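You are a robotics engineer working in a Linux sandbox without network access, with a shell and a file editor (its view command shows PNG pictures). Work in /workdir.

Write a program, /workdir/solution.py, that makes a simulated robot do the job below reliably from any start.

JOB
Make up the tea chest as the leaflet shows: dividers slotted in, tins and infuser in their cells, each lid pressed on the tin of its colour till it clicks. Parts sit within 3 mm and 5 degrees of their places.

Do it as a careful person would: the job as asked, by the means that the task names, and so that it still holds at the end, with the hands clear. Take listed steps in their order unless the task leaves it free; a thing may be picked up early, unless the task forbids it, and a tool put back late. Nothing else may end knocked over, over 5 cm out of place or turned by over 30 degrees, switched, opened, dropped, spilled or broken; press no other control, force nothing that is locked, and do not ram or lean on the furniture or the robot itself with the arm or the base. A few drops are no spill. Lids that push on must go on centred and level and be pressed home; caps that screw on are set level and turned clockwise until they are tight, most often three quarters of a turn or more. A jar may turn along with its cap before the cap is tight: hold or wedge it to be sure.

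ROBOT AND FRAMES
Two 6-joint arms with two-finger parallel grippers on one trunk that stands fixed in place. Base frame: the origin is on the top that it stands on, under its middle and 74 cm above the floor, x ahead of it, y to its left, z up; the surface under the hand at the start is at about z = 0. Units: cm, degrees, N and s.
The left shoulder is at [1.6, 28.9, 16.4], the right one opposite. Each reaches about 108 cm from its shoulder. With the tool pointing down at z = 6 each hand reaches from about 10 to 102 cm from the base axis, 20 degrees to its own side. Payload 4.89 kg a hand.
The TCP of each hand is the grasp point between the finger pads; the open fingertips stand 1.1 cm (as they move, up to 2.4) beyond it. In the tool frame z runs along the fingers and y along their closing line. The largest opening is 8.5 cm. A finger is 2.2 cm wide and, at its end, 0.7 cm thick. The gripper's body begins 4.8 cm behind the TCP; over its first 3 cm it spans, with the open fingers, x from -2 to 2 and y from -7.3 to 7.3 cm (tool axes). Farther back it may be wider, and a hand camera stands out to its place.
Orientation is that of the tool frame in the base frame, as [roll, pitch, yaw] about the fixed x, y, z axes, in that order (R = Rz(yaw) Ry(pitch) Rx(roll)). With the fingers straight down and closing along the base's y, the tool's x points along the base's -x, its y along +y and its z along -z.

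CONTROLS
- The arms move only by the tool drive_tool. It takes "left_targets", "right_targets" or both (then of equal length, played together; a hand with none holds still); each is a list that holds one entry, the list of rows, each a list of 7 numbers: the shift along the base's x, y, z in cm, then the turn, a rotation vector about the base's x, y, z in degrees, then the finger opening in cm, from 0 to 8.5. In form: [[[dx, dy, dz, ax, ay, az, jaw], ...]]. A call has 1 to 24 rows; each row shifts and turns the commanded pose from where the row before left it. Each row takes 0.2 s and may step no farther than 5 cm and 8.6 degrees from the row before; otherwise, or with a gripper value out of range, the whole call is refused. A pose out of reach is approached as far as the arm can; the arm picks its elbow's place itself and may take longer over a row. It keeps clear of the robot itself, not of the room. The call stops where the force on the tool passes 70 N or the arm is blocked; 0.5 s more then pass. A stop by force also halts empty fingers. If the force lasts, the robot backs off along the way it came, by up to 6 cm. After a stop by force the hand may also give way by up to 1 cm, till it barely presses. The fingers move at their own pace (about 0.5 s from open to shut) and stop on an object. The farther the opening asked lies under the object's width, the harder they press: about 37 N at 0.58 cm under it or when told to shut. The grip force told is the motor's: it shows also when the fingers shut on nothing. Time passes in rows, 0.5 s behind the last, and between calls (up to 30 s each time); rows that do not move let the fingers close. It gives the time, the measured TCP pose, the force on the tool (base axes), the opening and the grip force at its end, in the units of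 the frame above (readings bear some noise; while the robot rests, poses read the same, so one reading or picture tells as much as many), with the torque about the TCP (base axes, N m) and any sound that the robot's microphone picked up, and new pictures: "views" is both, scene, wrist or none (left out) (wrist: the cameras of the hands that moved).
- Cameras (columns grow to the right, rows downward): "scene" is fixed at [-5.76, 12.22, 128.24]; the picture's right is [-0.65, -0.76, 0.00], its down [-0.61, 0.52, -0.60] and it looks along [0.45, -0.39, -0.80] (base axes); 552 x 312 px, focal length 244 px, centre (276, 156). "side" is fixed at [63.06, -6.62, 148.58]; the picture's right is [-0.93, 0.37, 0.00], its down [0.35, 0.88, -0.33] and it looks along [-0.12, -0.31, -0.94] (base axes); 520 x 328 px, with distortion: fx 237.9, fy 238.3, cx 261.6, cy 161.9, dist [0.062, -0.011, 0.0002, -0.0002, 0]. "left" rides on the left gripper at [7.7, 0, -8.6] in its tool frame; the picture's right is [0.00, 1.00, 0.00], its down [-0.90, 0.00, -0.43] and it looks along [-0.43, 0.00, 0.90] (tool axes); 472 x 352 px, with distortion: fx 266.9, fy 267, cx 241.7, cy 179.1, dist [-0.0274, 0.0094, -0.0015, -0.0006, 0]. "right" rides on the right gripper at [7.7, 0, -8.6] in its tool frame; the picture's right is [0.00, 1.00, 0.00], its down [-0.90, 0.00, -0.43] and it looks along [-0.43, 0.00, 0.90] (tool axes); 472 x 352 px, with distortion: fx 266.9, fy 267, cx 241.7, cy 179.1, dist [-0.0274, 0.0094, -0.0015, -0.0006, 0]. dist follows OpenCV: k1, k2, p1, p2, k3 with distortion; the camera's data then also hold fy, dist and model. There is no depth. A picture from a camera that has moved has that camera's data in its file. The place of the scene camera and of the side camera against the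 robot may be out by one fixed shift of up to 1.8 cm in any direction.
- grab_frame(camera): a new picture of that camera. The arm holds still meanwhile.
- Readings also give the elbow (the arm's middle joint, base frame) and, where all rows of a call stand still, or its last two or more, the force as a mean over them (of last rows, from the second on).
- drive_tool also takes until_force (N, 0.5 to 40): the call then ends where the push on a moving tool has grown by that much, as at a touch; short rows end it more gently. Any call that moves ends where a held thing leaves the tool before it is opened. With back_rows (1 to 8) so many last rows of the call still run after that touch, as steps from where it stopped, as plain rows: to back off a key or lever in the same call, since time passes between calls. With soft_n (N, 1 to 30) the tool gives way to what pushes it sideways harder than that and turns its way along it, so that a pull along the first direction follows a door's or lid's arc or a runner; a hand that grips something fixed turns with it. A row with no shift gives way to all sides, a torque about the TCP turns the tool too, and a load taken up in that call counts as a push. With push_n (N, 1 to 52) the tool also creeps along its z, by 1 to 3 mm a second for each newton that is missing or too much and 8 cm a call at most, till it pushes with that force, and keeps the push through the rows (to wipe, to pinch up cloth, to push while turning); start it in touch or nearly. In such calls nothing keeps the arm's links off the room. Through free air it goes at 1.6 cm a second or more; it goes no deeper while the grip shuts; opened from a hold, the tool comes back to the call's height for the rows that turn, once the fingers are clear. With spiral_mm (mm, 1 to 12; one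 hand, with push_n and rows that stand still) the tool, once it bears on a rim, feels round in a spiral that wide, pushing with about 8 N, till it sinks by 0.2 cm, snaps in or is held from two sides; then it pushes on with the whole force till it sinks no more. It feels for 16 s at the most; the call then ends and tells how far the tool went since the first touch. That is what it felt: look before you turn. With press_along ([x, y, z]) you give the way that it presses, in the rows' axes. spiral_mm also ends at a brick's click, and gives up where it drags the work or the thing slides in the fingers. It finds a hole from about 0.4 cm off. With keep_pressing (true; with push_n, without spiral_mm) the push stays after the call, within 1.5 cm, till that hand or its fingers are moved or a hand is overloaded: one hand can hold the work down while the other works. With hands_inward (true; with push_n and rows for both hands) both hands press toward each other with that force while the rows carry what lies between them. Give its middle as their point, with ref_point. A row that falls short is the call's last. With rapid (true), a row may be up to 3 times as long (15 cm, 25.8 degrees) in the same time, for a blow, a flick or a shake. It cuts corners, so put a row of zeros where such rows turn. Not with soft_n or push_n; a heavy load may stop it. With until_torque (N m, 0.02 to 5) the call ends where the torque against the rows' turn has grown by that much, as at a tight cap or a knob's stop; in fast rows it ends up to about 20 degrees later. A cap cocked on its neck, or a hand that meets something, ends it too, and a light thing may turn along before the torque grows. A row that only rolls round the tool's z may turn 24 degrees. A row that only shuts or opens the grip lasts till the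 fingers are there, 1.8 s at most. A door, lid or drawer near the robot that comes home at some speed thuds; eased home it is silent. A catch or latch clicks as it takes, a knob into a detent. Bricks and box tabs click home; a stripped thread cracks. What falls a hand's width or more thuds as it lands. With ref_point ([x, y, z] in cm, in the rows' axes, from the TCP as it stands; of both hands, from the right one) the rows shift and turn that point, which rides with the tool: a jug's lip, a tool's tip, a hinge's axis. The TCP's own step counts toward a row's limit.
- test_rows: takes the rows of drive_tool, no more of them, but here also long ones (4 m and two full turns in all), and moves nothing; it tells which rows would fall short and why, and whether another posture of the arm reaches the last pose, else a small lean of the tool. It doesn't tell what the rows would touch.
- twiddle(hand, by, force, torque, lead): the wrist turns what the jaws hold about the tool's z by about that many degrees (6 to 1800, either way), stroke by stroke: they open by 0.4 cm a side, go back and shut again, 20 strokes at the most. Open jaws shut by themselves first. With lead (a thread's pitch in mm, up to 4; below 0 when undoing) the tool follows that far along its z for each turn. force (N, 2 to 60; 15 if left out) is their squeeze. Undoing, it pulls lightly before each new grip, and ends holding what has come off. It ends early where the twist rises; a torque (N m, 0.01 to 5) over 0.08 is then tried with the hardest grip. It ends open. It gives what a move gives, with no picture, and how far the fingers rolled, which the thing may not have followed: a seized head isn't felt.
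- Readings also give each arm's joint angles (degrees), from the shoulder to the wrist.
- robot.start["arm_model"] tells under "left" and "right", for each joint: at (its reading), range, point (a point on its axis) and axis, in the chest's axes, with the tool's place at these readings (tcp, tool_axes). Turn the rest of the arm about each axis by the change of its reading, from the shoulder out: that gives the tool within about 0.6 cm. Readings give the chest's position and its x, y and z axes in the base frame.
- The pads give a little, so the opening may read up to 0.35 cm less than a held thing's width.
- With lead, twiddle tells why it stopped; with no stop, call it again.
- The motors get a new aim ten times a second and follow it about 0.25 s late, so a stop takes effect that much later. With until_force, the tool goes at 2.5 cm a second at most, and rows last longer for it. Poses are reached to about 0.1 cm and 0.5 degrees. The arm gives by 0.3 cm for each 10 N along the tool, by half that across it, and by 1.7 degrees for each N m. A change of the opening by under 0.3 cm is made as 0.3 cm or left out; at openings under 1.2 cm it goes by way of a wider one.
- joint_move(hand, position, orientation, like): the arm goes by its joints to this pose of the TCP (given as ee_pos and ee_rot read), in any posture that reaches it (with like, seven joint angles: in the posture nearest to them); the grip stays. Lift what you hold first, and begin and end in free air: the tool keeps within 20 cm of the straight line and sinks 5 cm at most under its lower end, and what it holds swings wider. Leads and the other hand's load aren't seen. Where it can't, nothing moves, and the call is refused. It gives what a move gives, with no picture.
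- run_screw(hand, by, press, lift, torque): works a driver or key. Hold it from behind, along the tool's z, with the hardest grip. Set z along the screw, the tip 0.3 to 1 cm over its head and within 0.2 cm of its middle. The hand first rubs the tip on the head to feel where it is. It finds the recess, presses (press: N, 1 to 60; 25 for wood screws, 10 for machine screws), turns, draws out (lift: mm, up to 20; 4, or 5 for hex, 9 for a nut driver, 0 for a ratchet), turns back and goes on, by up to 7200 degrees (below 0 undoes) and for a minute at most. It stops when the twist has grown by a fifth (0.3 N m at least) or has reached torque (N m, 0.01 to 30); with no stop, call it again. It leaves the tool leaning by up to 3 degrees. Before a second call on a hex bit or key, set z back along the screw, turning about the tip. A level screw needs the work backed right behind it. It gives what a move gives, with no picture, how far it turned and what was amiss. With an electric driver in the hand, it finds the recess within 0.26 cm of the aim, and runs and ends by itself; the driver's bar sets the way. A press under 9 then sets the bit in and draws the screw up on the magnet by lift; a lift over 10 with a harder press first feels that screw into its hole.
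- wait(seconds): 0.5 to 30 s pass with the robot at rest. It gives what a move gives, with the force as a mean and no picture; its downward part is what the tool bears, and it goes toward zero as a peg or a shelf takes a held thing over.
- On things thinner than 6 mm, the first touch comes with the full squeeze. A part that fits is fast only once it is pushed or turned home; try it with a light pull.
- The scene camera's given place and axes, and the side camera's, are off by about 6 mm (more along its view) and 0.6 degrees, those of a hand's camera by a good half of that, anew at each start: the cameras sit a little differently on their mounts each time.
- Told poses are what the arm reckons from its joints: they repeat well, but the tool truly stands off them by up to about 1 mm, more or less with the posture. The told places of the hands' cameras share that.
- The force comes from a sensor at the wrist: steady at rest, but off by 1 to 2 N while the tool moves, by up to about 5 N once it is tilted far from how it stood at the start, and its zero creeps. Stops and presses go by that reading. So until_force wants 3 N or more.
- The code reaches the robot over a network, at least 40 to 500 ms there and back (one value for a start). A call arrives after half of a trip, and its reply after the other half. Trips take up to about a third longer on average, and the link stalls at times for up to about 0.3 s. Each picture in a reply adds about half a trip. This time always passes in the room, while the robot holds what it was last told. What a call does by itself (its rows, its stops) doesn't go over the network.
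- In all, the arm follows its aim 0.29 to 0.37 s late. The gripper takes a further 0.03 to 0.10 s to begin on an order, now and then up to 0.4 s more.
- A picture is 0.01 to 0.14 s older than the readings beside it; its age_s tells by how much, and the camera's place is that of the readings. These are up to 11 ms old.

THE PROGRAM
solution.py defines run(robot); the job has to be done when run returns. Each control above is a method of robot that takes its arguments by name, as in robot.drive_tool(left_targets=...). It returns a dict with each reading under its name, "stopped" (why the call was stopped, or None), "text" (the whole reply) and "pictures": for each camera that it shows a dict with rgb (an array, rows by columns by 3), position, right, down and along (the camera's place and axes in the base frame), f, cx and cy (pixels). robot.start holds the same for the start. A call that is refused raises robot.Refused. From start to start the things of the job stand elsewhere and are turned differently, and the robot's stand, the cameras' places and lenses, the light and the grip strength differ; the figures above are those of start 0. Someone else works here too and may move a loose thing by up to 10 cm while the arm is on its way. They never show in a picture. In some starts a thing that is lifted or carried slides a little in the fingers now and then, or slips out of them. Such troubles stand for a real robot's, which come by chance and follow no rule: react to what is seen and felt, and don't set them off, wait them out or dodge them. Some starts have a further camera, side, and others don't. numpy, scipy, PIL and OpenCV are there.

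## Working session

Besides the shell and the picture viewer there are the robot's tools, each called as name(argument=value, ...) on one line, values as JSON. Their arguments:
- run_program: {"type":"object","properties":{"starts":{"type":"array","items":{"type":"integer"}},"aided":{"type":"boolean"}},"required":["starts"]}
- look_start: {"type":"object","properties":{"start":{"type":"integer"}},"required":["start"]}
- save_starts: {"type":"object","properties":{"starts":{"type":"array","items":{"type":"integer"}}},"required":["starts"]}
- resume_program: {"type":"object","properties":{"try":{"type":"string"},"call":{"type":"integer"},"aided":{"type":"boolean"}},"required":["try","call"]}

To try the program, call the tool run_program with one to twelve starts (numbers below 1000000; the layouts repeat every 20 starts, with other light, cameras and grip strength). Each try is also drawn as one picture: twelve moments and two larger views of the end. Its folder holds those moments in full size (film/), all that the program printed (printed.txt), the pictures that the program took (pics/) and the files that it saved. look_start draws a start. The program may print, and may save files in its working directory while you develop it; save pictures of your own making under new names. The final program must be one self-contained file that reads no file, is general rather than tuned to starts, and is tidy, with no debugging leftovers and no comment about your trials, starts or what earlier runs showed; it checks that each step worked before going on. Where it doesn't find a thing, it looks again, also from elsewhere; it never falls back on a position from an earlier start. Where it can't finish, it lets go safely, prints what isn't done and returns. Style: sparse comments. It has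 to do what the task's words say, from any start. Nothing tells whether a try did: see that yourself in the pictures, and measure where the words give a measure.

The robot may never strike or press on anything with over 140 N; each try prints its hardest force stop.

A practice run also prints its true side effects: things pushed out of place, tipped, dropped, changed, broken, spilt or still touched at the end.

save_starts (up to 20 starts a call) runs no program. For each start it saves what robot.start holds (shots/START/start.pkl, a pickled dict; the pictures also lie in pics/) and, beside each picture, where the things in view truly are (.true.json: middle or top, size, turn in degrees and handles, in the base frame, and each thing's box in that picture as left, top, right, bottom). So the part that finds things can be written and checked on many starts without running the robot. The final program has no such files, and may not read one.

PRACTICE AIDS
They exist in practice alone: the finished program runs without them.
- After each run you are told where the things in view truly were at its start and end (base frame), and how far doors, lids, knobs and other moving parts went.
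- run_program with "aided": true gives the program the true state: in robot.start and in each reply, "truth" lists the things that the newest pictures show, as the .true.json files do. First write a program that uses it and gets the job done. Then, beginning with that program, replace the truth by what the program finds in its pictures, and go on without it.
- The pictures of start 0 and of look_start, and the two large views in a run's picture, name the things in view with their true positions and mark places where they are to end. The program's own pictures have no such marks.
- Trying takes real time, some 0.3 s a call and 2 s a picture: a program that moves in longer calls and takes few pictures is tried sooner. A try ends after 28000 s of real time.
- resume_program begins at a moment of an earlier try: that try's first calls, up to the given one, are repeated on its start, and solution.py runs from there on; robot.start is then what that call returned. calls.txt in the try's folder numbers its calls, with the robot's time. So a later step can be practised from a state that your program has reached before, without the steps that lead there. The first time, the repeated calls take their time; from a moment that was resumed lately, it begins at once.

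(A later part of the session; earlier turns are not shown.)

```bash
cd /workdir; cat src/c_vision.py src/d_detect.py src/e_arm.py
```

```text
# Vision

MOUNT = pose(7.69, 0, -8.62, 90, 0, -25.5)


def tip_reach(jaw):
    """How far the fingertips stand beyond the TCP at this opening."""
    return float(np.interp(jaw, [0, 2, 4.1, 5.3, 7, 8.5], [2.4, 2.42, 2.23, 2.02, 1.63, 1.08]))


def finger_hulls(jaw):
    """Corner points, in the tool frame, of the convex pieces of both fingers."""
    w, tip = jaw / 2, tip_reach(jaw)
    pieces = [(1.12, [(w, tip), (w + 0.75, tip), (w + 0.75, tip - 3.9), (w, tip - 3.9)]),
              (0.8, [(w + 0.7, tip - 0.6), (w + 1.4, tip - 0.9), (w + 1.6, tip - 3.9), (w + 0.7, tip - 3.9)]),
              (1.4, [(w + 0.1, tip - 3.9), (w + 3.0, tip - 3.9), (6.0, -5.5), (w - 0.1, -5.5)])]
    return [np.array([(sx * half, sy * y, z) for y, z in outline for sx in (-1, 1)])
            for half, outline in pieces for sy in (-1, 1)]


def lookup(image, uv):
    flat = uv.reshape(len(uv), -1, 2).astype(np.float32)
    out = cv2.remap(image, flat[..., 0], flat[..., 1], cv2.INTER_LINEAR, borderMode=cv2.BORDER_CONSTANT)
    return out.reshape(uv.shape[:-1] + image.shape[2:])


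class View:
    """A hand camera's picture, with the pose and opening of the hand that took it."""

    def __init__(self, arm, picture, tool, jaw):
        self.arm, self.tool = arm, tool
        self.focal = np.array([picture['f'], picture.get('fy', picture['f'])])
        self.centre = np.array([picture['cx'], picture['cy']])
        self.dist = np.array(picture.get('dist', np.zeros(5)), float)
        self.rgb = cv2.GaussianBlur(picture['rgb'].astype(np.float32), (0, 0), 0.7)
        self.jaw = jaw
        self.mask_fingers()

    def mask_fingers(self):
        free = np.zeros(self.rgb.shape[:2], np.uint8)
        free[1:-1, 1:-1] = 1
        for hull in finger_hulls(self.jaw):
            uv = self.pixels(apply(inv(self.arm.mount), hull))
            cv2.fillConvexPoly(free, cv2.convexHull(np.round(uv).astype(np.int32)), 0)
        self.room = cv2.distanceTransform(free, cv2.DIST_L2, 3)

    @property
    def camera(self):
        return self.tool @ self.arm.mount

    def pixels(self, points):
        xy = np.clip(points[..., :2] / np.maximum(points[..., 2:], 0.5), -2, 2)
        x, y, r = xy[..., 0], xy[..., 1], (xy ** 2).sum(-1)
        k1, k2, p1, p2, k3 = self.dist
        g = 1 + r * (k1 + r * (k2 + r * k3))
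        bent = np.stack([x * g + 2 * p1 * x * y + p2 * (r + 2 * x * x), y * g + p1 * (r + 2 * y * y) + 2 * p2 * x * y], -1)
        return bent * self.focal + self.centre

    def project(self, points):
        return self.pixels(apply(inv(self.camera), points))

    def hidden(self, points, others, grow=0.15):
        out = np.zeros(len(points), bool)
        for shape, T in others:
            local, eye = apply(inv(T), points), apply(inv(T), self.camera[:3, 3])
            for solid in shape.solids:
                out |= crosses(solid, local, eye, grow)
        return out

    def edges(self, shape, T, others):
        """The shape's edge samples that this picture should show: points, pixels, normals, weights."""
        rows = shape.edges(apply(inv(T), self.camera[:3, 3]))
        P = apply(T, rows[:, :3])
        uv = self.project(P)
        along = self.project(apply(T, rows[:, :3] + 0.01 * rows[:, 3:6])) - uv
        length = norm(along) * norm(P - self.camera[:3, 3]) / (0.01 * self.focal[0])
        keep = (lookup(self.room, uv) > 5) & (length > 0.25) & (P[:, 2] > shape.sunk)
        keep &= ~self.hidden(P, [(shape, T)], -0.012) & ~self.hidden(P, others)
        normal = unit(along)[:, ::-1] * [1, -1]
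        return rows[keep, :3], uv[keep], normal[keep], (rows[:, 6] * np.minimum(length, 1))[keep]

    def steps(self, uv, normal, reach):
        """Offset and strength of the likeliest brightness or colour step across each sample."""
        s = np.arange(-reach - 1.5, reach + 1.6, 0.5)
        side = np.array([-1.5, 0, 1.5])[:, None] * (normal[:, None, ::-1] * [1, -1])
        grid = uv[:, None, None] + s[:, None, None] * normal[:, None, None] + side[:, None]
        profile = lookup(self.rgb, grid).mean(2)
        slope = norm(profile[:, 2:] - profile[:, :-2]) * (lookup(self.room, grid[:, 1:-1, 1]) > 2)
        a, b, c = slope[:, :-2], slope[:, 1:-1], slope[:, 2:]
        merit = np.where((b >= a) & (b > c), np.sqrt(b), 0) * np.exp(-0.7 * (s[2:-2] / reach) ** 2)
        i, k = np.arange(len(uv)), merit.argmax(1)
        a, b, c = a[i, k], b[i, k], c[i, k]
        offset = s[2:-2][k] + 0.25 * (c - a) / np.maximum(2 * b - a - c, 1e-6)
        strength = np.where(merit[i, k] > 0, b * b / (b * b + 25), 0)
        return np.clip(offset, -reach, reach), strength


RESTING = (3, 3, 0.02, 0, 0, 20)
NARROW, WIDE = (3, 2, 2), (10, 6, 3, 2, 2)
MOUNT_PLAY = np.array([0.35, 0.35, 0.35, 0.4, 0.4, 0.4])


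def fit(views, shape, T, play=RESTING, others=(), reaches=(5, 3, 2, 2), axes=None, calibrate=False):
    """Draw the shape's edges onto those in the pictures.

    play: how far the pose may be off, along and about the axes (the base's if none are given).
    Returns the pose, the share of its visible edges that were found, and how many are visible.
    """
    frame = np.eye(4) if axes is None else axes.copy()
    frame[:3, 3] = apply(T, (0, 0, shape.half[2]))
    local, arm = inv(frame) @ T, views[0].arm
    sigma = np.r_[play, MOUNT_PLAY * calibrate].astype(float)
    if shape.period is None and axes is None and upright(T):
        sigma[5] = 0
    free = np.flatnonzero(sigma)
    x = np.r_[np.zeros(6), gap(np.eye(4), inv(MOUNT) @ arm.mount)]

    def offsets(x, found):
        placed, out = frame @ twist(x[:6]) @ local, []
        for view, P, target, normal in found:
            camera = view.tool @ MOUNT @ twist(x[6:]) if calibrate else view.camera
            out.append(((view.pixels(apply(inv(camera) @ placed, P)) - target) * normal).sum(1))
        return np.concatenate(out)

    share = seen = 0.0
    for reach in reaches:
        found, weights, strengths = [], [], []
        for view in views:
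            P, uv, normal, weight = view.edges(shape, T, others)
            if len(P):
                offset, strength = view.steps(uv, normal, reach)
                found.append((view, P, uv + offset[:, None] * normal, normal))
                weights.append(weight)
                strengths.append(strength)
        if not found:
            return T, 0.0, 0.0
        weight, strength = np.concatenate(weights), np.concatenate(strengths)
        r = offsets(x, found)
        J = np.stack([(offsets(x + 1e-3 * np.eye(12)[i], found) - r) / 1e-3 for i in free], 1)
        prior, step = sigma[free] ** -2.0, np.zeros(len(free))
        for scale in np.geomspace(reach, reach / 4, 8):
            w = weight * strength / (1 + ((r + J @ step) / scale) ** 2) ** 2
            step = np.linalg.solve(J.T @ (J * w[:, None]) + np.diag(prior), -J.T @ (w * r) - prior * x[free])
        x[free] += step
        T = frame @ twist(x[:6]) @ local
        if calibrate:
            arm.mount = MOUNT @ twist(x[6:])
        seen = weight.sum()
        share = (weight * strength * np.exp(-0.5 * (r + J @ step) ** 2)).sum() / seen
    return T, share, seen


def likeliest(view, shape, T, play, others=(), axes=None, shifts=()):
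    """The best of several fits that begin at T and at these shifts from it; of like ones, the nearest."""
    starts = [(T, NARROW), (T, WIDE)] + [(moved(T, shift), NARROW) for shift in shifts]
    tries = (fit([view], shape, start, play, others, reaches, axes) for start, reaches in starts)
    return max(tries, key=lambda result: result[1] - 0.12 * norm(gap(T, result[0])[:3]))


GRID = 0.125
HUES = dict(red=2, yellow=46, green=125, blue=218, purple=292)


def likeness(rgb, colour):
    """How well pixels suit a colour, from 0 to 1."""
    hue, saturation, _ = np.moveaxis(cv2.cvtColor(np.maximum(rgb, 1).astype(np.float32), cv2.COLOR_RGB2HSV), -1, 0)
    if colour == 'grey':
        return np.clip((0.55 - saturation) / 0.2, 0, 1)
    width, least = {'yellow': (11, 0.45), 'red': (14, 0.2)}.get(colour, (50, 0.1))
    return np.exp(-(wrap(hue - HUES[colour]) / width) ** 4) * np.clip((saturation - least) / 0.15, 0, 1)


def plan_view(views, z, low, high, colour):
    """Lay the pictures onto the level z: edge directions (as doubled angles) and likeness to the colour."""
    x, y = np.meshgrid(*(np.arange(a, b, GRID) for a, b in zip(low, high)))
    points = np.stack([x, y, np.full(x.shape, z)], -1)
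    edges, tint, count = np.zeros(x.shape, np.complex64), *np.zeros((2, *x.shape), np.float32)
    for view in views:
        uv = view.project(points)
        steep = unit(view.camera[:3, 3] - points)[..., 2] ** 4
        image, valid = lookup(view.rgb, uv), (lookup(view.room, uv) > 3) * steep
        light = cv2.GaussianBlur(image.mean(-1), (0, 0), 3) + 40
        slope = cv2.Sobel(image, -1, 1, 0) + 1j * cv2.Sobel(image, -1, 0, 1)
        g = (slope ** 2).sum(-1) / light ** 2
        edges += valid * g / (np.abs(g) + 0.15)
        tint += valid * (likeness(image, colour) if colour else 1)
        count += valid
    return edges / np.maximum(count, 0.2), tint / np.maximum(count, 0.2)


def stamp(points, values, size):
    image = np.zeros(size, np.complex64)
    np.add.at(image, tuple(np.round(-points[:, 1::-1] / GRID).astype(int).T), values)
    return fft.fft2(image)


def candidates(views, shape, colour, level, low, high, others, count=3):
    """Likely poses of a shape that stands on this level, within a rectangle and clear of the other things."""
    margin = norm(shape.half[:2]) + 1
    low, high = np.array(low) - margin, np.array(high) + margin
    edges, tint = plan_view(views, level + shape.face, low, high, colour)
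    size = tuple(fft.next_fast_len(n) for n in edges.shape)
    edges_ft, tint_ft = fft.fft2(edges, size), fft.fft2(tint, size)
    rows = shape.edges(np.array([0, 0, 1e3]))
    rows = rows[np.abs(rows[:, 2] - shape.face) < 0.15]
    best, angle = np.zeros(size), np.zeros(size)
    for yaw in np.arange(0, shape.period, 16 / margin) if shape.period else [0.0]:
        turn = pose(yaw=yaw)
        t = apply(turn, rows[:, 3:6])
        match = -(t[:, 0] - 1j * t[:, 1]) ** 2 * rows[:, 6] / rows[:, 6].sum()
        score = fft.ifft2(edges_ft * stamp(apply(turn, rows[:, :3]), match, size)).real
        if colour:
            paint = apply(turn, shape.paint)
            score *= fft.ifft2(tint_ft * stamp(paint, 1 / len(paint), size)).real
        best, angle = np.maximum(best, score), np.where(score > best, yaw, angle)
    for other, T in others:
        corners = apply(T, [(*(other.half[:2] + 0.5) * q, 0) for q in QUADRANTS])[:, :2]
        cv2.fillConvexPoly(best, np.round((corners - low) / GRID).astype(np.int32), 0)
    m, out = int(margin / GRID), []
    best, angle = (a[m:edges.shape[0] - m, m:edges.shape[1] - m] for a in (best, angle))
    while len(out) < count and best.max() > 0.1:
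        i, j = np.unravel_index(best.argmax(), best.shape)
        out.append(pose(*low + (np.array([j, i]) + m) * GRID, level, angle[i, j]))
        cv2.circle(best, (int(j), int(i)), int(2 / GRID), 0, -1)
    return out


def tinted(views, shape, T, colour):
    """The share of a thing's top that shows the colour."""
    paint, values = shape.paint if upright(T) else Lying(shape).foot, []
    for view in views:
        uv = view.project(apply(T, paint))
        values += [likeness(lookup(view.rgb, uv)[None], colour)[0][lookup(view.room, uv) > 2]]
    values = np.concatenate(values)
    return values.mean() if len(values) else 0.0


def plate_sides(views, shape, T, others):
    """How much brighter the middle of the chest's wall is than its ends, on the -y and on the +y side."""
    x, z = (a.ravel() for a in np.meshgrid(np.arange(-7.5, 7.6, 0.5), (1.9, 2.4, 2.9)))
    out = []
    for side in (-1, 1):
        P, ratios = apply(T, np.c_[x, np.full(len(x), side * (shape.half[1] + 0.05)), z]), []
        for view in views:
            uv = view.project(P)
            clear = (lookup(view.room, uv) > 2) & ~view.hidden(P, others)
            light = lookup(view.rgb, uv)[:, :2].sum(1)
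            middle, ends = light[clear & (np.abs(x) < 2.6)], light[clear & (np.abs(x) > 4.6)]
            facing = side * T[:3, 1] @ unit(view.camera[:3, 3] - P.mean(0))
            if facing > 0.17 and min(len(middle), len(ends)) > 8:
                ratios.append(np.median(middle) / np.median(ends))
        out.append(float(np.median(ratios)) if ratios else None)
    return out


# Arms

class Trouble(Exception):
    pass


class Lost(Trouble):
    pass


def hand_points(jaw):
    """Points all over the fingers, the gripper's body and its camera, in the tool frame."""
    boxes = [((-4, 4), (-4.5, 4.5), (-17, -7)), ((-2, 2), (-4, 4), (-7, -4.8)), ((5.5, 10), (-2.5, 2.5), (-11, -7.5))]
    hulls = finger_hulls(jaw) + [np.array(list(itertools.product(*box)), float) for box in boxes]
    s = np.linspace(0, 1, 6)[:, None]
    return np.vstack([a + s * (b - a) for hull in hulls for a, b in itertools.combinations(hull, 2)])


def viewpoint(point, distance, yaw=0.0, lean=25.0):
    """The tool pose whose camera looks at the point; leaning by 25 degrees, it looks straight down."""
    T = pose(0, 0, 0, yaw, lean) @ DOWN
    return moved(T, np.array(point) - apply(T @ MOUNT, (0, 0, distance)))


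class Arm:
    def __init__(self, robot, name):
        self.robot, self.name = robot, name
        self.side = 1 if name == 'left' else -1
        self.base = np.array(robot.start['arm_model'][name]['point'][0][:2])
        self.mount = MOUNT.copy()
        self.read(robot.start)
        self.aim, self.jaw, self.clicked = self.pose.copy(), 8.5, False

    def read(self, reply):
        roll, pitch, yaw = reply[self.name + '_ee_rot']
        self.pose = pose(*reply[self.name + '_ee_pos'], yaw, pitch, roll)
        self.width = reply[self.name + '_gripper_width']
        self.reply = reply

    def heading(self, point):
        """The tool's yaw at which the wrist stands in the middle of its range."""
        d = point[:2] - self.base
        return math.degrees(math.atan2(d[1], d[0]) + self.side * math.asin(min(1, 13.4 / norm(d))))

    def coords(self, T):
        c = unpose(T @ DOWN)
        middle = self.heading(apply(T, WRIST))
        c[3] = middle + wrap(c[3] - middle)
        return c

    def rows(self, *way, step=3.0, turn=6.5, eased=False):
        out = []
        for a, b in itertools.pairwise(map(self.coords, way)):
            n = math.ceil(max(norm((b - a)[:3]) / step, np.abs((b - a)[3:]).sum() / turn) - 1e-6)
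            if n > 0:
                shares = np.cumsum([0, 0.3, 0.7] + [1] * (n - 1) + [0.7, 0.3] if eased else [0] + [1] * n)
                poses = [pose(*(a + (b - a) * s)) for s in shares / shares[-1]]
                out += [[*gap(p, q).tolist(), self.jaw] for p, q in itertools.pairwise(poses)]
        return out

    def rest(self, n):
        return [[0.0] * 6 + [self.jaw]] * n

    def drive(self, rows, **options):
        """Returns why the rows were cut short, or None."""
        for i in range(0, len(rows), 24):
            self.read(self.robot.drive_tool(**{self.name + '_targets': [rows[i:i + 24]]}, **options))
            self.clicked |= any(word in str(self.reply.get('heard')) for word in ('snap', 'click'))
            for row in rows[i:i + 24]:
                self.aim = moved(self.aim, row[:6])
            error = gap(self.aim, self.pose)
            short = norm(error[:3]) > (2 if 'until_force' in options else 0.8) or norm(error[3:]) > 3
            if self.reply['stopped'] or short:
                self.aim = self.pose.copy()
                return self.reply['stopped'] or 'the arm fell short'
        return None

    def move(self, *way):
        why = self.drive(self.rows(self.aim, *way, eased=True) + self.rest(1))
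        if why:
            raise Trouble(why)
        self.aim = moved(self.aim, gap(self.aim, self.pose) * [0.7, 0.7, 0.7, 0.3, 0.3, 0.3])

    def feel(self, T, force, step=0.25):
        """Go slowly towards T; tells whether something stopped the hand."""
        return bool(self.drive(self.rows(self.aim, T, step=step), until_force=force))

    def reaches(self, *way):
        rows = self.rows(self.aim, *way, step=100, turn=60)
        try:
            return not rows or 'fall short' not in self.robot.test_rows(**{self.name + '_targets': [rows]})['text']
        except self.robot.Refused:
            return False

    def grip(self, opening):
        self.jaw = float(np.clip(opening, 0, 8.5))
        self.drive(self.rest(3))

    def holds(self, width):
        return self.reply[self.name + '_grasp_force'] > 8 and abs(self.width - width + 0.05) < 0.25 + 0.03 * width

    def snap(self):
        self.drive(self.rest(2), views='wrist')
        pictures = self.reply['pictures']
        if self.name not in pictures:
            pictures = self.robot.grab_frame(camera=self.name)['pictures']
        return View(self, pictures[self.name], self.pose, self.width)

    def settle(self, T, points, tolerance):
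        """Come down to T until these points, given in the tool frame, stand over their places.

        The joints stick on small steps, so each try backs off and comes in anew from the same side.
        """
        goal, aim = apply(T, points), T
        for i in range(9):
            above = raised(aim, 0.6)
            back = moved(above, (0, 0.28 * self.side, 0.3, 0, 0, 1.2))
            why = self.drive(self.rows(self.aim, back, above, step=1.5) + self.rows(above, aim, step=0.2) + self.rest(1))
            if why:
                raise Trouble(why)
            miss = goal - apply(self.pose, points)
            if norm(miss[:, :2]).max() < tolerance * (1 + 0.15 * i):
                break
            aim = moved(aim, 0.75 * np.r_[miss.mean(0), 0, 0, gap(self.pose, T)[5]])
```

```bash
cd /workdir; cat src/f_job.py
```

```text
# The job

CELLS = dict(red=(-1, 0.5), blue=(0, 0.5), green=(1, 0.5), yellow=(-1, -0.5), infuser=(0, -0.5), purple=(1, -0.5))
BENCH, TABLE = np.array([[10, -58], [56, 48]]), np.array([[0, -68], [72, 68]])
LOOKOUTS = np.array([(30, 34), (35, 16), (30, -2)])
OUTSKIRTS = np.array([(18, 54), (40, 54), (54, 42), (50, 20), (28, 30), (28, 6)])
NUDGES = ((0, 0), (0, 0), (0.09, 0), (-0.09, 0), (0, 0.06), (0, -0.06), (0.18, 0), (-0.18, 0), (0, 0.12), (0, -0.12))
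LEAFLET, TRIES = 27, 14


class Thing:
    """Its pose is kept relative to its carrier: none, a hand, or the thing that it sits in."""

    def __init__(self, name, shape, colour=None, home=None, spot=None):
        self.name, self.shape, self.colour, self.home, self.spot = name, shape, colour, home, spot
        self.carrier = self.local = self.origin = self.looks = None
        self.width = 2 * shape.half[1]
        self.misses, self.done = 0, False

    @property
    def pose(self):
        return self.carrier.pose @ self.local if self.carrier else self.local

    @pose.setter
    def pose(self, T):
        self.local = inv(self.carrier.pose) @ T if self.carrier else T

    @property
    def place(self):
        return self.home.pose @ self.spot

    @property
    def held(self):
        return isinstance(self.carrier, Arm)

    def pass_to(self, carrier):
        T, self.carrier = self.pose, carrier
        self.pose = T

    def turns(self):
        return [pose(yaw=a) for a in range(0, 360, self.shape.period or 15)]


def leaflet_steps(chest):
    """The parts in the leaflet's order; their spots are given with the chest's plate towards -y."""
    def cell(key):
        return pose(*PITCH * np.array(CELLS[key]), FLOOR)

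    parts = [Thing('long divider', Divider(18.4, (-PITCH / 2, PITCH / 2)), None, chest, pose(z=FLOOR))]
    parts += [Thing('short divider', Divider(12.4, ()), None, chest, pose(s * PITCH / 2, 0, FLOOR, 90)) for s in (-1, 1)]
    for row in (('red', 'blue', 'green'), ('yellow', 'purple')):
        tins = [Thing(colour + ' tin', Tin(), colour, chest, cell(colour)) for colour in row]
        parts += tins + [Thing(tin.colour + ' lid', Lid(), tin.colour, tin, pose(z=Tin.seat)) for tin in tins]
    return parts + [Thing('infuser', Infuser(), 'grey', chest, cell('infuser'))]


class Job:
    def __init__(self, robot):
        self.arms = [Arm(robot, 'left'), Arm(robot, 'right')]
        self.chest = Thing('chest', Chest())
        self.parts = leaflet_steps(self.chest)
        self.things = [self.chest] + self.parts
        self.front = 42.0

    def others(self, *but, near=None):
        out = [(t.shape, t.pose) for t in self.things if t not in but and t.local is not None]
        return [(s, T) for s, T in out if near is None or norm(T[:2, 3] - near[:2, 3]) < 13 + s.half[0]]

    def load(self, arm):
        return next((part for part in self.parts if part.carrier is arm), None)

    # Getting about

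    def way(self, arm, T):
        """Up, across and down to T, clear of all that stands near the way or may have been moved there."""
        part = self.load(arm)
        hang = max(2.5, part.local[2, 3] + 0.5 if part else 0)
        span = max(7, part.shape.half[0] + 3 if part else 0)
        line = np.linspace(arm.aim[:2, 3], T[:2, 3], 20)
        top = LEAFLET if part and line[:, 0].max() > self.front + 6 else 2.0
        for thing in self.things:
            if thing is not part and thing.local is not None:
                if norm(line - thing.pose[:2, 3]).min() < span + thing.shape.half[0] + (0 if thing.carrier else 8):
                    top = max(top, thing.pose[2, 3] + 2 * thing.shape.half[2])
        z = top + hang + 1.2
        return [at_height(arm.aim, max(z, arm.aim[2, 3])), at_height(T, max(z, T[2, 3])), T]

    def park(self, arm):
        T = pose(36, 50 * arm.side, 26) @ DOWN
        if norm(gap(arm.aim, T)[:3]) > 2:
            arm.move(*self.way(arm, T))

    def make_room(self, arm):
        self.park(self.arms[arm is self.arms[0]])

    def travel(self, arm, T):
        self.make_room(arm)
        up, across, _ = self.way(arm, T)
        arm.move(up, across)
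        if across[2, 3] > T[2, 3] + 0.05 and arm.feel(T, 8, 0.5):
            raise Trouble('the hand met something on its way down')

    def strain(self, arm, T, jaw=0, others=()):
        """How ill a tool pose suits: fingers near things, the wrist near its limits, the hand near the leaflet."""
        points = apply(T, hand_points(jaw)) if others else None
        room = min([9] + [(apply(inv(U), points) @ A.T - b).max(1).min() for s, U in others for A, b in s.solids])
        wrist = apply(T, WRIST)
        twisted = abs(arm.coords(T)[3] - arm.heading(wrist))
        ahead = max(x + r - 0.45 * z for (x, _, z), r in ((wrist, 6), (apply(T, (8, 0, -9)), 3))) - self.front - 4
        return (10 * max(0, 0.5 - room) + 100 * max(0, -room) + (twisted / 120) ** 2 + max(0, twisted - 160)
                + 2 * max(0, 22 - norm(wrist[:2] - arm.base)) + 2 * max(0, ahead))

    def look_from(self, arm, poses):
        """A picture from the first of these tool poses that the arm reaches."""
        self.make_room(arm)
        for T in poses:
            if arm.reaches(*self.way(arm, T)):
                self.travel(arm, T)
                return [arm.snap()]
        return []

    def free_arm(self, point):
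        arm = min((a for a in self.arms if not self.load(a)), key=lambda a: norm(point[:2] - a.base))
        arm.jaw = 8.5
        return arm

    # Finding things

    def recognise(self, thing, views, low, high):
        shape, others = thing.shape, [] if thing is self.chest else self.others(thing)
        found, best = None, 0.42
        for rank, level in enumerate(shape.levels):
            guesses = candidates(views, shape, thing.colour, level, low, high, others)
            if shape.slanted_holds and thing.origin is not None:
                plans = candidates(views, Lying(shape), thing.colour, level, low, high, others)
                guesses += [T @ stance for T in plans for stance in Lying(shape).stances]
            for T in guesses:
                reaches = (4, 2, 2) if upright(T) else (6, 4, 3, 2, 2)
                T, share, seen = fit(views, shape, T, RESTING, self.others(thing, near=T), reaches)
                tint = tinted(views, shape, T, thing.colour) if thing.colour else 1
                merit = share * tint * seen / (seen + 15) - 0.04 * rank - 0.05 * (not upright(T))
                if merit > best and tint > 0.65:
                    found, best = T, merit
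        if found is not None:
            if thing is self.chest and thing.local is not None:
                found = min((found @ turn for turn in thing.turns()), key=lambda T: norm(gap(thing.pose, T)[3:]))
            thing.pose = found
        return found is not None

    def overview(self, spots=LOOKOUTS):
        views = []
        for arm in self.arms:
            if not self.load(arm):
                arm.jaw = 8.5
                for x, y in spots:
                    point = (x, y * arm.side - 4, 0)
                    views += self.look_from(arm, [viewpoint(point, 44, 0, lean) for lean in (25, 10)])
        return views

    def find(self, thing):
        """Look for a thing where it last was, then all over the bench, then farther out."""
        if thing.local is not None:
            thing.pass_to(None)
            point = thing.pose[:3, 3] * [1, 1, 0]
            arm, views = self.free_arm(point), []
            for shift in ((0, 7, 0), (5, -7, 0)):
                poses = [viewpoint(point + shift + (dx, 0, 0), 38, 0, 25) for dx in (0, 6, 12)]
                views += self.look_from(arm, poses)
            if views and self.recognise(thing, views, point[:2] - 14, point[:2] + 14):
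                return
        for spots, area in ((LOOKOUTS + (5, 0), BENCH), (OUTSKIRTS, TABLE)):
            if self.recognise(thing, self.overview(spots), *area):
                return
        raise Lost(f'the {thing.name} is not to be seen')

    def find_loose_parts(self, views):
        for part in sorted(self.parts, key=lambda part: -part.shape.half.prod()):
            if not part.carrier and not self.recognise(part, views, *BENCH):
                self.find(part)

    def calibrate(self, arm, views):
        """Find how the arm's camera sits on the hand, from pictures of the chest taken all round."""
        chest, close = self.chest, []
        centre = apply(chest.pose, (0, 0, 4))
        for yaw, lean in ((-125, 0), (-65, 25), (0, -10), (65, 25), (125, 0)):
            close += self.look_from(arm, [viewpoint(centre, d, arm.heading(centre) + yaw, lean) for d in (26, 31)])
        views = [view for view in views if view.arm is arm] + close
        for reaches in ((12, 8, 5, 3, 2, 2), (2, 2)):
            chest.pose = fit(views, chest.shape, chest.pose, reaches=reaches, calibrate=True)[0]
            for view in views:
                view.mask_fingers()
        agree = [fit([view], chest.shape, chest.pose, (0.02, 0.02, 0, 0, 0, 0), reaches=(2,))[1] for view in close]
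        if len(close) < 3 or min(agree) < 0.5:
            arm.mount = MOUNT.copy()
            raise Trouble('the pictures of the chest do not agree')
        return views

    def face_plate(self, views):
        """Turn the chest's frame so that its plate lies towards -y."""
        chest = self.chest
        for side in (-1, 1, None):
            minus, plus = (r or 1 for r in plate_sides(views, chest.shape, chest.pose, self.others(chest)))
            if max(minus, plus) > 1.25 * min(minus, plus) and max(minus, plus) > 1.25:
                chest.pose = chest.pose @ pose(yaw=0 if minus > plus else 180)
                return
            if side:
                wall = apply(chest.pose, (0, side * chest.shape.half[1], 2.4))
                yaw = unpose(chest.pose)[3] - 90 * side
                for arm in self.arms:
                    poses = [viewpoint(wall, 32, yaw + turn, 0) for turn in (0, 30, -30)]
                    views = views + self.look_from(arm, [T for T in poses if self.strain(arm, T) < 4])
        raise Trouble("the chest's plate is not to be seen")

    def survey(self):
        views = self.overview()
        if not any(self.recognise(self.chest, [v for v in views if v.arm is arm], *BENCH) for arm in self.arms):
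            self.find(self.chest)
        all_round = sum((self.calibrate(arm, views) for arm in self.arms), [])
        self.find_loose_parts(views)
        self.front = max(apply(T, [(*s.half[:2] * q, 0) for q in QUADRANTS])[:, 0].max() for s, T in self.others())
        self.face_plate(all_round)
        for part in self.parts:
            part.origin = part.pose

    def measure(self, thing, view):
        """Correct a thing's pose from a close picture; tells whether it was there."""
        around = [apply(pose(yaw=a), (0.25, 0, 0)) for a in range(0, 360, 60)]
        T, share, seen = likeliest(view, thing.shape, thing.pose, RESTING, self.others(thing, near=thing.pose), None, around)
        if share < 0.5 or seen < 15 or thing.colour and tinted([view], thing.shape, T, thing.colour) < 0.5:
            return False
        thing.pose = T
        return True

    def seeming_shift(self, part, view, T):
        """How far a part shows off the pose T, across and along the line of sight, and how well it fits there."""
        x, _, z = (apply(T, (0, 0, part.shape.face)) - view.camera[:3, 3]) @ view.tool[:3, :3]
        axes, play = view.tool @ pose(pitch=math.degrees(math.atan2(x, z))), (0.5, 0.03 if part.held else 0.5, 0.5)
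        if isinstance(part.shape, Divider):
            axes, play = T, (0.5, 0.03, 0) if part.held else (0, 0.5, 0)
        found, share, _ = likeliest(view, part.shape, T, play + (0, 0, 0), self.others(part, near=T), axes)
        return np.r_[gap(T, found)[:3] @ axes[:3, :3], share]

    def slid(self, part, view):
        across, _, along, share = self.seeming_shift(part, view, part.pose) - part.looks
        return abs(across) > 0.06 or abs(along) > 0.28 or share < -0.25

    # Handling

    def grasp(self, part):
        """An arm and a tool pose, relative to the part, that suit both where it is and where it goes."""
        holds, goal = (part.shape.holds, part.place) if upright(part.pose) else (part.shape.slanted_holds, part.origin)
        here, there, plans = self.others(part, near=part.pose), self.others(part, near=goal), []
        for arm in self.arms:
            far = 0.3 * max(0, norm(part.pose[:2, 3] - arm.base) - 40)
            for x, z, lean in holds:
                hold = pose(x, 0, z, 0, lean) @ DOWN @ pose(z=-tip_reach(part.width))
                put = min(self.strain(arm, goal @ turn @ hold, part.width + 0.4, there) for turn in part.turns())
                for turn in part.turns():
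                    T = part.pose @ turn @ hold
                    if T[2, 2] < -0.5 and abs(T[2, 1]) < 0.2:
                        take = self.strain(arm, T, part.width + 1.4, here)
                        plans.append((take + put + far + abs(lean) / 10, arm, turn @ hold))
        for _, arm, hold in sorted(plans, key=lambda plan: plan[0])[:60]:
            T = part.pose @ hold
            self.make_room(arm)
            inward = moved(T, np.r_[0.6 * unit(arm.base - T[:2, 3]), 0])
            if arm.reaches(*self.way(arm, raised(T, 5.5)), T, inward):
                return arm, hold
        raise Trouble('it is out of reach')

    def pick(self, part):
        for _ in range(4):
            arm, hold = self.grasp(part)
            arm.jaw = part.width + 2.5
            self.travel(arm, raised(part.pose @ hold, 5.5))
            before = part.pose
            if not self.measure(part, arm.snap()):
                self.find(part)
            elif norm(gap(before, part.pose)[:3]) < 0.6:
                break
        else:
            raise Trouble('it is not where it seems to be')
        arm.jaw = part.width + 1.4
        arm.move(raised(part.pose @ hold, 5))
        if arm.feel(part.pose @ hold, 6, 0.5):
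            raise Trouble('the fingers met something')
        arm.grip(part.width - (part.shape.squeeze if upright(part.pose) else Shape.squeeze))
        if not arm.holds(part.width):
            raise Trouble('the grip is amiss')
        if upright(part.pose):
            part.origin = part.pose
        part.pass_to(arm)
        # The pads centre the part and lay it flat against themselves.
        turn = pose(yaw=unpose(hold @ DOWN)[3])
        x, _, z, _, pitch, _ = unpose(DOWN @ part.local @ turn)
        part.local = DOWN @ pose(x, 0, z, 0, pitch) @ inv(turn)
        view = arm.snap()
        part.pose = fit([view], part.shape, part.pose, (0, 0.08, 0, 0, 0, 0), (), NARROW, view.tool)[0]
        part.looks = self.seeming_shift(part, view, part.pose)
        if arm.feel(raised(arm.aim, 1.6), 14, 0.4) or not arm.holds(part.width):
            raise Trouble('it did not come up with the hand')

    def release(self, part, onto):
        arm = part.carrier
        part.pass_to(onto)
        if isinstance(part.shape, Lid):
            # Jaws that open on a seated lid can jolt it into latching before it is pressed home.
            arm.move(raised(arm.aim, 0.15))
        arm.grip(part.width + 0.4)
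        arm.move(raised(arm.aim, 6))

    def set_down(self, part):
        """Put a held part back where it last stood."""
        arm, spot = part.carrier, part.origin @ self.way_in(part, part.origin)[0]
        T = spot @ inv(part.local)
        self.travel(arm, raised(T, 4.5))
        arm.feel(raised(T, -0.6), 5)
        self.release(part, None)
        part.pose = spot

    def way_in(self, part, place):
        """The turn in which the held part is to go to this place, and the tool's pose for a look before that."""
        arm, shape = part.carrier, part.shape
        self.make_room(arm)
        there = self.others(part, near=place)
        plans = [(place @ turn @ inv(part.local), turn) for turn in part.turns()]
        for T, turn in sorted(plans, key=lambda plan: self.strain(arm, plan[0], part.width + 0.4, there)):
            aside = moved(T, np.r_[-shape.aside * unit(T[:2, 0]), shape.hover])
            if arm.reaches(*self.way(arm, aside), raised(T, shape.hover), T):
                return turn, aside
        raise Trouble('its place is out of reach')

    def level(self, divider):
        """A held divider's tilt doesn't show from above: press it flat on the chest's wall, then find its end."""
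        arm, turn = divider.carrier, self.hover(divider, 3)[0]
        walls = [divider.place @ turn @ pose(0, side * WALL, RIM - FLOOR) for side in (-1, 1)]
        wall = max(walls, key=lambda T: norm((T - self.chest.pose)[:2, 3]) + 0.05 * norm(T[:2, 3] - arm.base))
        T = wall @ inv(divider.local)
        self.travel(arm, raised(T, 2.5))
        if not arm.feel(raised(T, -2), 20) or not arm.holds(divider.width):
            raise Trouble("it does not bear on the chest's wall")
        x, y, _, yaw, _, _ = unpose(divider.pose)
        divider.pose = pose(x, y, wall[2, 3], yaw)
        arm.move(raised(arm.aim, 1))
        view = arm.snap()
        along = np.outer(np.linspace(-0.6, 0.6, 9), divider.pose[:3, 0])
        divider.pose = likeliest(view, divider.shape, divider.pose, (0.7, 0.05, 0, 0, 0, 0), (), divider.pose, along)[0]
        divider.looks = self.seeming_shift(divider, view, divider.pose)

    def hover(self, part, higher=0):
        """Carry the part over its place and measure that; returns the turn in which it is to go in, and the picture."""
        for _ in range(3):
            turn, aside = self.way_in(part, part.place)
            self.travel(part.carrier, raised(aside, higher))
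            view = part.carrier.snap()
            if self.measure(part.home, view):
                return turn, view
            self.find(self.chest)
        raise Trouble(f'the {part.home.name} is not where it seems to be')

    def insert(self, part, T):
        """Lower the held part till the tool is at T; tells whether it got there."""
        arm, shape = part.carrier, part.shape

        def to_go():
            return arm.pose[2, 3] - T[2, 3]

        arm.move(raised(T, shape.hover))
        if arm.feel(raised(T, shape.depth + 1.2), 5, 0.5):
            return False
        ends = apply(part.local, [(s * shape.half[0], 0, 0) for s in (-1, 1)])
        arm.settle(raised(T, shape.depth + 0.35), ends, shape.tolerance)
        if arm.feel(raised(arm.aim, -0.9), 4, 0.12) and to_go() > shape.depth - 0.4:
            return False
        arm.feel(raised(arm.aim, -to_go() - 0.5), shape.push, shape.pace)
        return to_go() < 0.22 + 0.1 * shape.depth and arm.holds(part.width)

    def press(self, arm, lid):
        """Press a seated lid in its middle with the fingertips; tells whether it clicked."""
        arm.grip(1.2)
        lowest = apply(arm.aim, (np.clip(-8 * arm.aim[2, 0], -1, 1), 0, tip_reach(arm.jaw)))
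        T = moved(arm.aim, apply(lid.pose, (0, 0, 2 * lid.shape.half[2])) - lowest)
        arm.move(raised(T, 1))
        for force in (26, 38):
            arm.feel(raised(arm.aim, T[2, 3] - arm.aim[2, 3] - 1.7), force, 0.12)
            if arm.clicked:
                break
        arm.move(raised(arm.aim, 6))
        return arm.clicked

    def put(self, part):
        arm = part.carrier
        turn, view = self.hover(part)
        if self.slid(part, view):
            raise Trouble('it slid in the fingers')
        arm.clicked = False
        if not self.insert(part, part.place @ turn @ pose(*NUDGES[part.misses % len(NUDGES)]) @ inv(part.local)):
            part.misses += 1
            raise Trouble('it did not go in')
        self.release(part, part.home)
        part.pose = part.place @ turn
        arm.jaw = min(8.5, part.width + 3)
        x, y, _, share = self.seeming_shift(part, arm.snap(), part.pose)
        if math.hypot(x, y) > part.shape.slack or share < 0.5:
            raise Trouble('it does not show in its place')
        if isinstance(part.shape, Lid) and not self.press(arm, part):
            raise Trouble('it did not click')
        part.done = True

    def clear_hands(self, part):
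        """Raise the hands; an empty one opens first. A part that has slipped out is taken to lie below."""
        for arm in self.arms:
            if part.carrier is arm:
                arm.grip(arm.jaw)
                if not arm.holds(part.width):
                    over_place = norm((part.pose - part.place)[:2, 3]) < 1
                    part.pass_to(part.home if over_place else None)
                    part.pose = at_height(part.pose, (part.place if over_place else part.origin)[2, 3])
            if arm.aim[2, 3] < 16:
                if part.carrier is not arm:
                    arm.grip(max(arm.jaw, arm.width + 0.6))
                arm.move(raised(arm.aim, 6))

    def recover(self, part):
        self.clear_hands(part)
        if part.misses % 4 == 3:
            self.find(self.chest)
        if part.held and isinstance(part.shape, Divider):
            self.level(part)
        elif part.held:
            self.set_down(part)
        else:
            self.find_loose_parts(self.overview())
            if not part.carrier:
                self.find(part)

    def install(self, part, again):
        if again:
            self.recover(part)
        if not part.held:
            self.pick(part)
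        if not upright(part.pose):
            raise Trouble('it has fallen over and must be stood up first')
        self.put(part)

    def assemble(self):
        for arm in self.arms:
            arm.move(at_height(arm.aim, max(35, arm.aim[2, 3])), pose(36, 50 * arm.side, 33) @ DOWN)
        persist('survey', lambda again: self.survey(), 4)
        for part in self.parts:
            persist(part.name, lambda again: self.install(part, again), TRIES)

    def leave(self):
        """Put down what is still held and take the hands away."""
        for part in self.parts:
            if not part.done:
                self.clear_hands(part)
            if part.held:
                self.set_down(part)
        for arm in self.arms:
            self.park(arm)


def persist(name, step, tries, searches=3):
    for attempt in range(tries):
        try:
            return step(attempt > 0)
        except Trouble as why:
            print(f'{name}: {why}')
            searches -= isinstance(why, Lost)
            if not searches:
                break
    raise Trouble(f'{name}: given up')


def run(robot):
    job = Job(robot)
    for stage in (job.assemble, job.leave):
        try:
            stage()
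        except (Trouble, robot.Refused) as why:
            print(why)
    undone = [part.name for part in job.parts if not part.done]
    print('Not in place: ' + ', '.join(undone) if undone else 'The tea chest is made up.')
```

```bash
cd /workdir; cat src/z_debug.py; cat lg.sh show.py; ls runs/031_start18; cat runs/031_start18/printed.txt | head -50; cat runs/031_start25/printed.txt | head
```

```text
# ---- development only ----
import pickle, traceback, builtins, time
import warnings; warnings.simplefilter('ignore')
np.set_printoptions(suppress=True, precision=3, linewidth=200)
LOG = open('log.txt', 'w')
VIEWS, TRUTH = [], {}
def log(*a):
    LOG.write(' '.join(map(str, a)) + '\n'); LOG.flush()
def print(*a):
    log('PRINT', *a); builtins.print(*a)
def tpose(t): return pose(t['centre'][0], t['centre'][1], t['foot_top_z'][0], t['yaw'])
CALLS = [0]
class Proxy:
    def __init__(s, r): s.r = r; s.start = r.start; s.Refused = r.Refused
    def __getattr__(s, k):
        f = getattr(s.r, k)
        def g(**kw):
            CALLS[0] += 1
            d = f(**kw)
            n = 'left' if 'left_targets' in kw else 'right'
            if k == 'test_rows': log('  #%d test' % CALLS[0], n, d['text'][:100].replace('\n', ' '))
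            elif k == 'drive_tool':
                rows = np.array(kw[n + '_targets'][0]); r, p, y = d[n + '_ee_rot']
                extra = [l for l in d['text'].split('\n') if any(w in l.lower() for w in ('sound', 'click', 'heard', 'thud', 'spiral', 'push', 'press'))]
                log('  #%d t%.0f' % (CALLS[0], d['clock']), n[0], len(rows), rows[:, :3].sum(0).round(2), {a: b for a, b in kw.items() if 'targets' not in a} or '', '->',
                    unpose(pose(*d[n + '_ee_pos'], y, p, r) @ DOWN).round(2), 'w', d[n + '_gripper_width'], 'g', d[n + '_grasp_force'], 'F', d[n + '_wrist_force'], 'M', d[n + '_moment'], (d['stopped'] or '').replace('the force on the tool changed by as much as was asked; the commanded pose now lies where the tool got', 'FELT')[:200], 'HEARD %s' % d['heard'] if 'heard' in d else '')
            for t in d.get('truth') or []:
                key = t['name']
                if key == 'short divider':
                    key = next((q for q in TRUTH if q.startswith(key) and norm(np.array(TRUTH[q]['centre']) - t['centre']) < 2), key + str(len(TRUTH)))
                if t['tilt'] > 3 and TRUTH.get(key) != t: log('    TILTED', t)
                TRUTH[key] = t
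            return d
        return g
_snap = Arm.snap
def snap(s):
    v = _snap(s); v.n = len(VIEWS)
    pic = dict(s.reply['pictures'][s.name]); v.pic = pic
    VIEWS.append(dict(arm=s.name, tool=v.tool, jaw=v.jaw, pic=pic, truth=s.reply.get('truth'), mount=s.mount.copy(), fits=[], call=CALLS[0],
                      world=[(t.name, None if t.local is None else t.pose.copy(), getattr(t.carrier, 'name', None)) for t in JOB[0].things]))
    held = JOB[0].load(s)
    tr = [t for t in (s.reply.get('truth') or []) if held and norm(np.array(t['centre']) - apply(held.pose, (0, 0, held.shape.half[2]))) < 1.5]
    log('  view', v.n, *[('truth-belief', (np.array(t['centre']) - apply(held.pose, (0, 0, held.shape.half[2]))).round(2), 'tilt', t['tilt'], t['foot_top_z']) for t in tr])
    return v
Arm.snap = snap
_fit = fit
def fit(views, shape, T, *a, **k):
    out = _fit(views, shape, T, *a, **k)
    g = gap(T, out[0])
    if k.get('axes') is not None: g = np.r_[k['axes'][:3, :3].T @ g[:3], k['axes'][:3, :3].T @ g[3:]]
    log('    fit', type(shape).__name__, [v.n for v in views], 'held' if k.get('axes') is not None else '', unpose(out[0]).round(2), 'd', g.round(2), 'share %.2f seen %.0f' % out[1:])
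    for v in views: VIEWS[v.n]['fits'].append((type(shape).__name__, float(shape.half[0]), T, out[0], out[1], out[2]))
    return out
def _wrap(cls, name):
    f = getattr(cls, name)
    def g(s, *a, **k):
        log(name.upper(), *[getattr(x, 'name', '') for x in a])
        return f(s, *a, **k)
    setattr(cls, name, g)
for _n in ('pick', 'put', 'calibrate', 'find', 'press', 'check', 'recognise', 'face_plate', 'level', 'recover', 'set_down', 'leave'):
    if hasattr(Job, _n): _wrap(Job, _n)
_settle = Arm.settle
def settle(s, T, points, *a, **k):
    c = CALLS[0]; r = _settle(s, T, points, *a, **k)
    log('    settled in', CALLS[0] - c, 'miss', (apply(T, points) - apply(s.pose, points)).round(3).tolist(), gap(s.pose, T)[3:].round(2))
    return r
Arm.settle = settle
_shift = Job.seeming_shift
def shift(s, p, v, T):
    r = _shift(s, p, v, T); log('    APPARENT', p.name, 'held' if p.held else 'CHECK', np.round(r, 2)); return r
Job.seeming_shift = shift
JOB = []
_init = Job.__init__
def init(s, r): JOB.append(s); _init(s, r)
Job.__init__ = init
_run = run
def run(robot):
    try:
        _run(Proxy(robot))
    except Exception:
        log(traceback.format_exc()); builtins.print(traceback.format_exc()[-120:])
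    for v in VIEWS:
        v['pic']['rgb'] = np.array(v['pic']['rgb'])
    log('CPU', time.process_time())
    pickle.dump(VIEWS, open('views.pkl', 'wb'))
def lay(job, part, x, y, level, yaw):
    holds = part.shape.holds; part.shape.holds = part.shape.slanted_holds[:1]
    spot, part.spot = part.spot, inv(part.home.pose) @ part.pose
    sq, part.shape.squeeze = part.shape.squeeze, 0.8
    job.pick(part); part.shape.holds = holds; part.spot = spot; part.shape.squeeze = sq
    arm = part.carrier
    for dy in (0, 20, -20, 40, -40, 60, -60):
        L = pose(x, y, level, yaw + dy) @ Lying(part.shape).stances[0]
        T = min((L @ t @ inv(part.local) for t in part.turns()), key=lambda T: T[2, 2] + abs(T[2, 1]))
        if arm.reaches(*job.way(arm, raised(T, 5)), T): break
    job.travel(arm, raised(T, 5)); arm.feel(raised(T, -1), 4); arm.grip(7.5); arm.move(raised(arm.aim, 9))
    part.pass_to(None); part.pose = part.origin
#!/bin/bash
# lg.sh RUN FROM_PATTERN NTH COUNT [grep -v pattern]
awk -v p="$2" -v n="$3" '$0~p{c++} c>=n' runs/$1/log.txt | grep -vE "${5:-test .* every row}" | head -${4:-40} | sed -e 's/the force on the tool changed.*got//' -e "s/{'until_force': \([0-9]*\)}/uf\1/" -e "s/{'views': 'wrist'}/pic/" -e 's/  */ /g' -e "s/('truth-belief', array//" -e 's/stopped in row/STOP/' -e 's/ M \[[^]]*\]//' | cut -c1-190
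from dev import *
a=sys.argv; V=loadrun(a[1]); idx=[int(x) for x in a[2].split(',')]
show(V,idx,z=float(a[3]) if len(a)>3 else 2,cols=int(a[4]) if len(a)>4 else 2,fits=len(a)<6)
calls.txt
film
film.png
log.txt
pics
printed.txt
solution.py
views.pkl
short divider: it slid in the fingers
short divider: it slid in the fingers
blue tin: it slid in the fingers
blue lid: stopped in row 10 (right hand): the held thing left the tool; the commanded pose is now the measured one
The tea chest is made up.
green lid: the grip is amiss
The tea chest is made up.
```

```bash
cd /workdir; grep -n "PRINT" runs/031_start25/log.txt; n=$(grep -n "grip is amiss" runs/031_start25/log.txt | head -1 | cut -d: -f1); sed -n "$((n-32)),$((n+8))p" runs/031_start25/log.txt | grep -v "test .* every row" | sed -e 's/  */ /g' -e 's/ M \[[^]]*\]//' | cut -c1-210
```

```text
668:PRINT green lid: the grip is amiss
1132:PRINT The tea chest is made up.
 #250 t554 r 8 [ 0. 0. -0.9] {'until_force': 4} -> [29.59 -7.76 10.45 50. 10.1 -0.1 ] w 4.08 g 33.4 F [-0.3, -0.5, 0.5] 
 #251 t556 r 13 [ 0. 0. -0.87] {'until_force': 4} -> [29.62 -7.72 10.18 50. 10.1 -0.1 ] w 4.08 g 34.6 F [0.0, -0.6, 1.4] stopped in row 8 (right hand): the force on the tool changed by as much as was asked; the
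 #252 t558 r 5 [0. 0. 0.15] -> [29.59 -7.73 10.29 50. 10.2 -0.1 ] w 4.08 g 33.8 F [0.0, -0.8, 0.2] 
 #253 t560 r 3 [0. 0. 0.] -> [29.59 -7.73 10.28 50. 10.2 -0.1 ] w 4.56 g 0.1 F [-0.3, -0.8, 0.3] 
 #254 t562 r 6 [0. 0. 6.] -> [29.57 -7.73 16.35 50. 10.1 -0.1 ] w 4.56 g 0.1 F [-0.3, -0.3, 0.2] 
 #255 t563 r 2 [0. 0. 0.] {'views': 'wrist'} -> [29.57 -7.73 16.35 50. 10.2 -0.1 ] w 7.16 g 0.0 F [-0.2, -0.1, 0.1] 
 view 49
 fit Lid [49] [29.41 -7.95 7.12 19.98 0. 0. ] d [ 0.08 0.11 -0.28 0. 0. -0. ] share 0.78 seen 61
 fit Lid [49] [29.41 -7.95 7.12 19.98 0. 0. ] d [ 0.08 0.11 -0.28 0. 0. -0. ] share 0.78 seen 61
 APPARENT blue lid CHECK [-0.05 0.01 0.31 0.78]
PRESS right blue lid
 #256 t565 r 3 [0. 0. 0.] -> [29.57 -7.73 16.34 50. 10.2 -0.1 ] w 1.2 g 0.0 F [0.0, 0.0, 0.3] 
 #257 t567 r 6 [-0.61 -0.76 -3.89] -> [28.97 -8.57 12.39 50. 10.1 -0.1 ] w 1.2 g 0.0 F [0.1, -0.8, 0.2] 
 #258 t571 r 23 [ 0. 0. -2.66] {'until_force': 26} -> [29.06 -8.48 11.45 50. 10.1 -0.1 ] w 1.2 g 0.1 F [-0.1, -0.9, 1.9] stopped in row 18 (right hand): the force on the tool changed by as much as was asked; th
 #259 t573 r 6 [0. 0. 6.] -> [29. -8.55 17.44 50. 10.1 -0.1 ] w 1.2 g 0.1 F [-0.1, -0.3, 0.0] 
PICK green lid
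 #261 t578 r 14 [ -0.67 -18.99 -4.84] -> [ 28.27 -27.53 12.59 0.2 0.2 -0. ] w 6.56 g 0.0 F [0.4, 0.2, -0.2] 
 #262 t580 r 5 [ 0.05 0.01 -2.47] {'until_force': 8} -> [ 28.33 -27.54 10.14 0.2 0.3 -0. ] w 6.56 g 0.1 F [0.3, 0.0, -0.6] 
 #263 t581 r 2 [0. 0. 0.] {'views': 'wrist'} -> [ 28.34 -27.54 10.15 0.2 0.3 -0. ] w 6.56 g 0.0 F [0.2, 0.0, -0.1] 
 view 50
 fit Lid [50] [ 28.35 -27.5 1.99 0. 0. 0. ] d [ 0. 0.02 -0. 0. 0. 0. ] share 0.77 seen 90
 fit Lid [50] [ 28.35 -27.5 1.99 0. 0. 0. ] d [ 0.01 0.02 -0. 0. 0. 0. ] share 0.77 seen 90
 fit Lid [50] [ 28.35 -27.5 1.99 0. 0. 0. ] d [-0.24 0.02 -0. 0. 0. 0. ] share 0.77 seen 90
 fit Lid [50] [ 28.35 -27.51 1.99 0. 0. 0. ] d [-0.12 -0.2 -0. 0. 0. 0. ] share 0.76 seen 90
 fit Lid [50] [ 28.35 -27.5 1.99 0. 0. 0. ] d [ 0.13 -0.2 -0. 0. 0. 0. ] share 0.77 seen 90
 fit Lid [50] [ 28.35 -27.5 1.99 0. 0. 0. ] d [ 0.25 0.02 -0. 0. 0. 0. ] share 0.77 seen 90
 fit Lid [50] [ 28.35 -27.51 1.99 0. 0. 0. ] d [ 0.13 0.23 -0. 0. 0. 0. ] share 0.76 seen 90
 fit Lid [50] [ 28.35 -27.5 1.99 0. 0. 0. ] d [-0.12 0.24 -0. 0. 0. 0. ] share 0.77 seen 90
 #264 t583 r 5 [ 0.01 0.02 -0.5 ] -> [ 28.38 -27.54 9.58 -0.3 0.3 -0. ] w 5.48 g 0.0 F [0.2, 0.1, -0.2] 
 #265 t586 r 10 [-0.02 0.02 -4.97] {'until_force': 6} -> [ 28.38 -27.54 4.63 -0.3 0.2 -0. ] w 5.48 g 0.0 F [0.6, -0.6, -0.2] 
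 #266 t587 r 3 [0. 0. 0.] -> [ 28.38 -27.54 4.62 0.2 0.2 -0. ] w 3.28 g 0.0 F [0.6, -0.1, -0.3] 
PRINT green lid: the grip is amiss
RECOVER green lid
 #267 t589 r 3 [0. 0. 0.] -> [ 28.38 -27.54 4.62 0.2 0.2 -0. ] w 3.88 g 0.0 F [0.6, -0.3, -0.2] 
 #268 t591 r 6 [0. 0. 6.] -> [ 28.36 -27.53 10.56 0.2 0.2 -0. ] w 3.88 g 0.0 F [-0.1, 0.1, -0.3] 
 #269 t594 r 14 [ 7.64 -22.48 15.42] -> [ 36.01 -49.98 25.99 -0.3 0.1 0.3 ] w 3.88 g 0.1 F [-0.1, 0.1, 0.1] 
 #271 t598 l 12 [ -3.11 -20.04 6.92] -> [32.97 29.94 33. 0. 24.9 -0.1 ] w 8.32 g 0.0 F [0.8, -0.3, -0.5] 
 #272 t599 l 2 [0. 0. 0.] {'views': 'wrist'} -> [32.96 29.94 33. 0. 24.9 -0.1 ] w 8.32 g 0.0 F [0.8, -0.4, -0.5] 
 view 51
```

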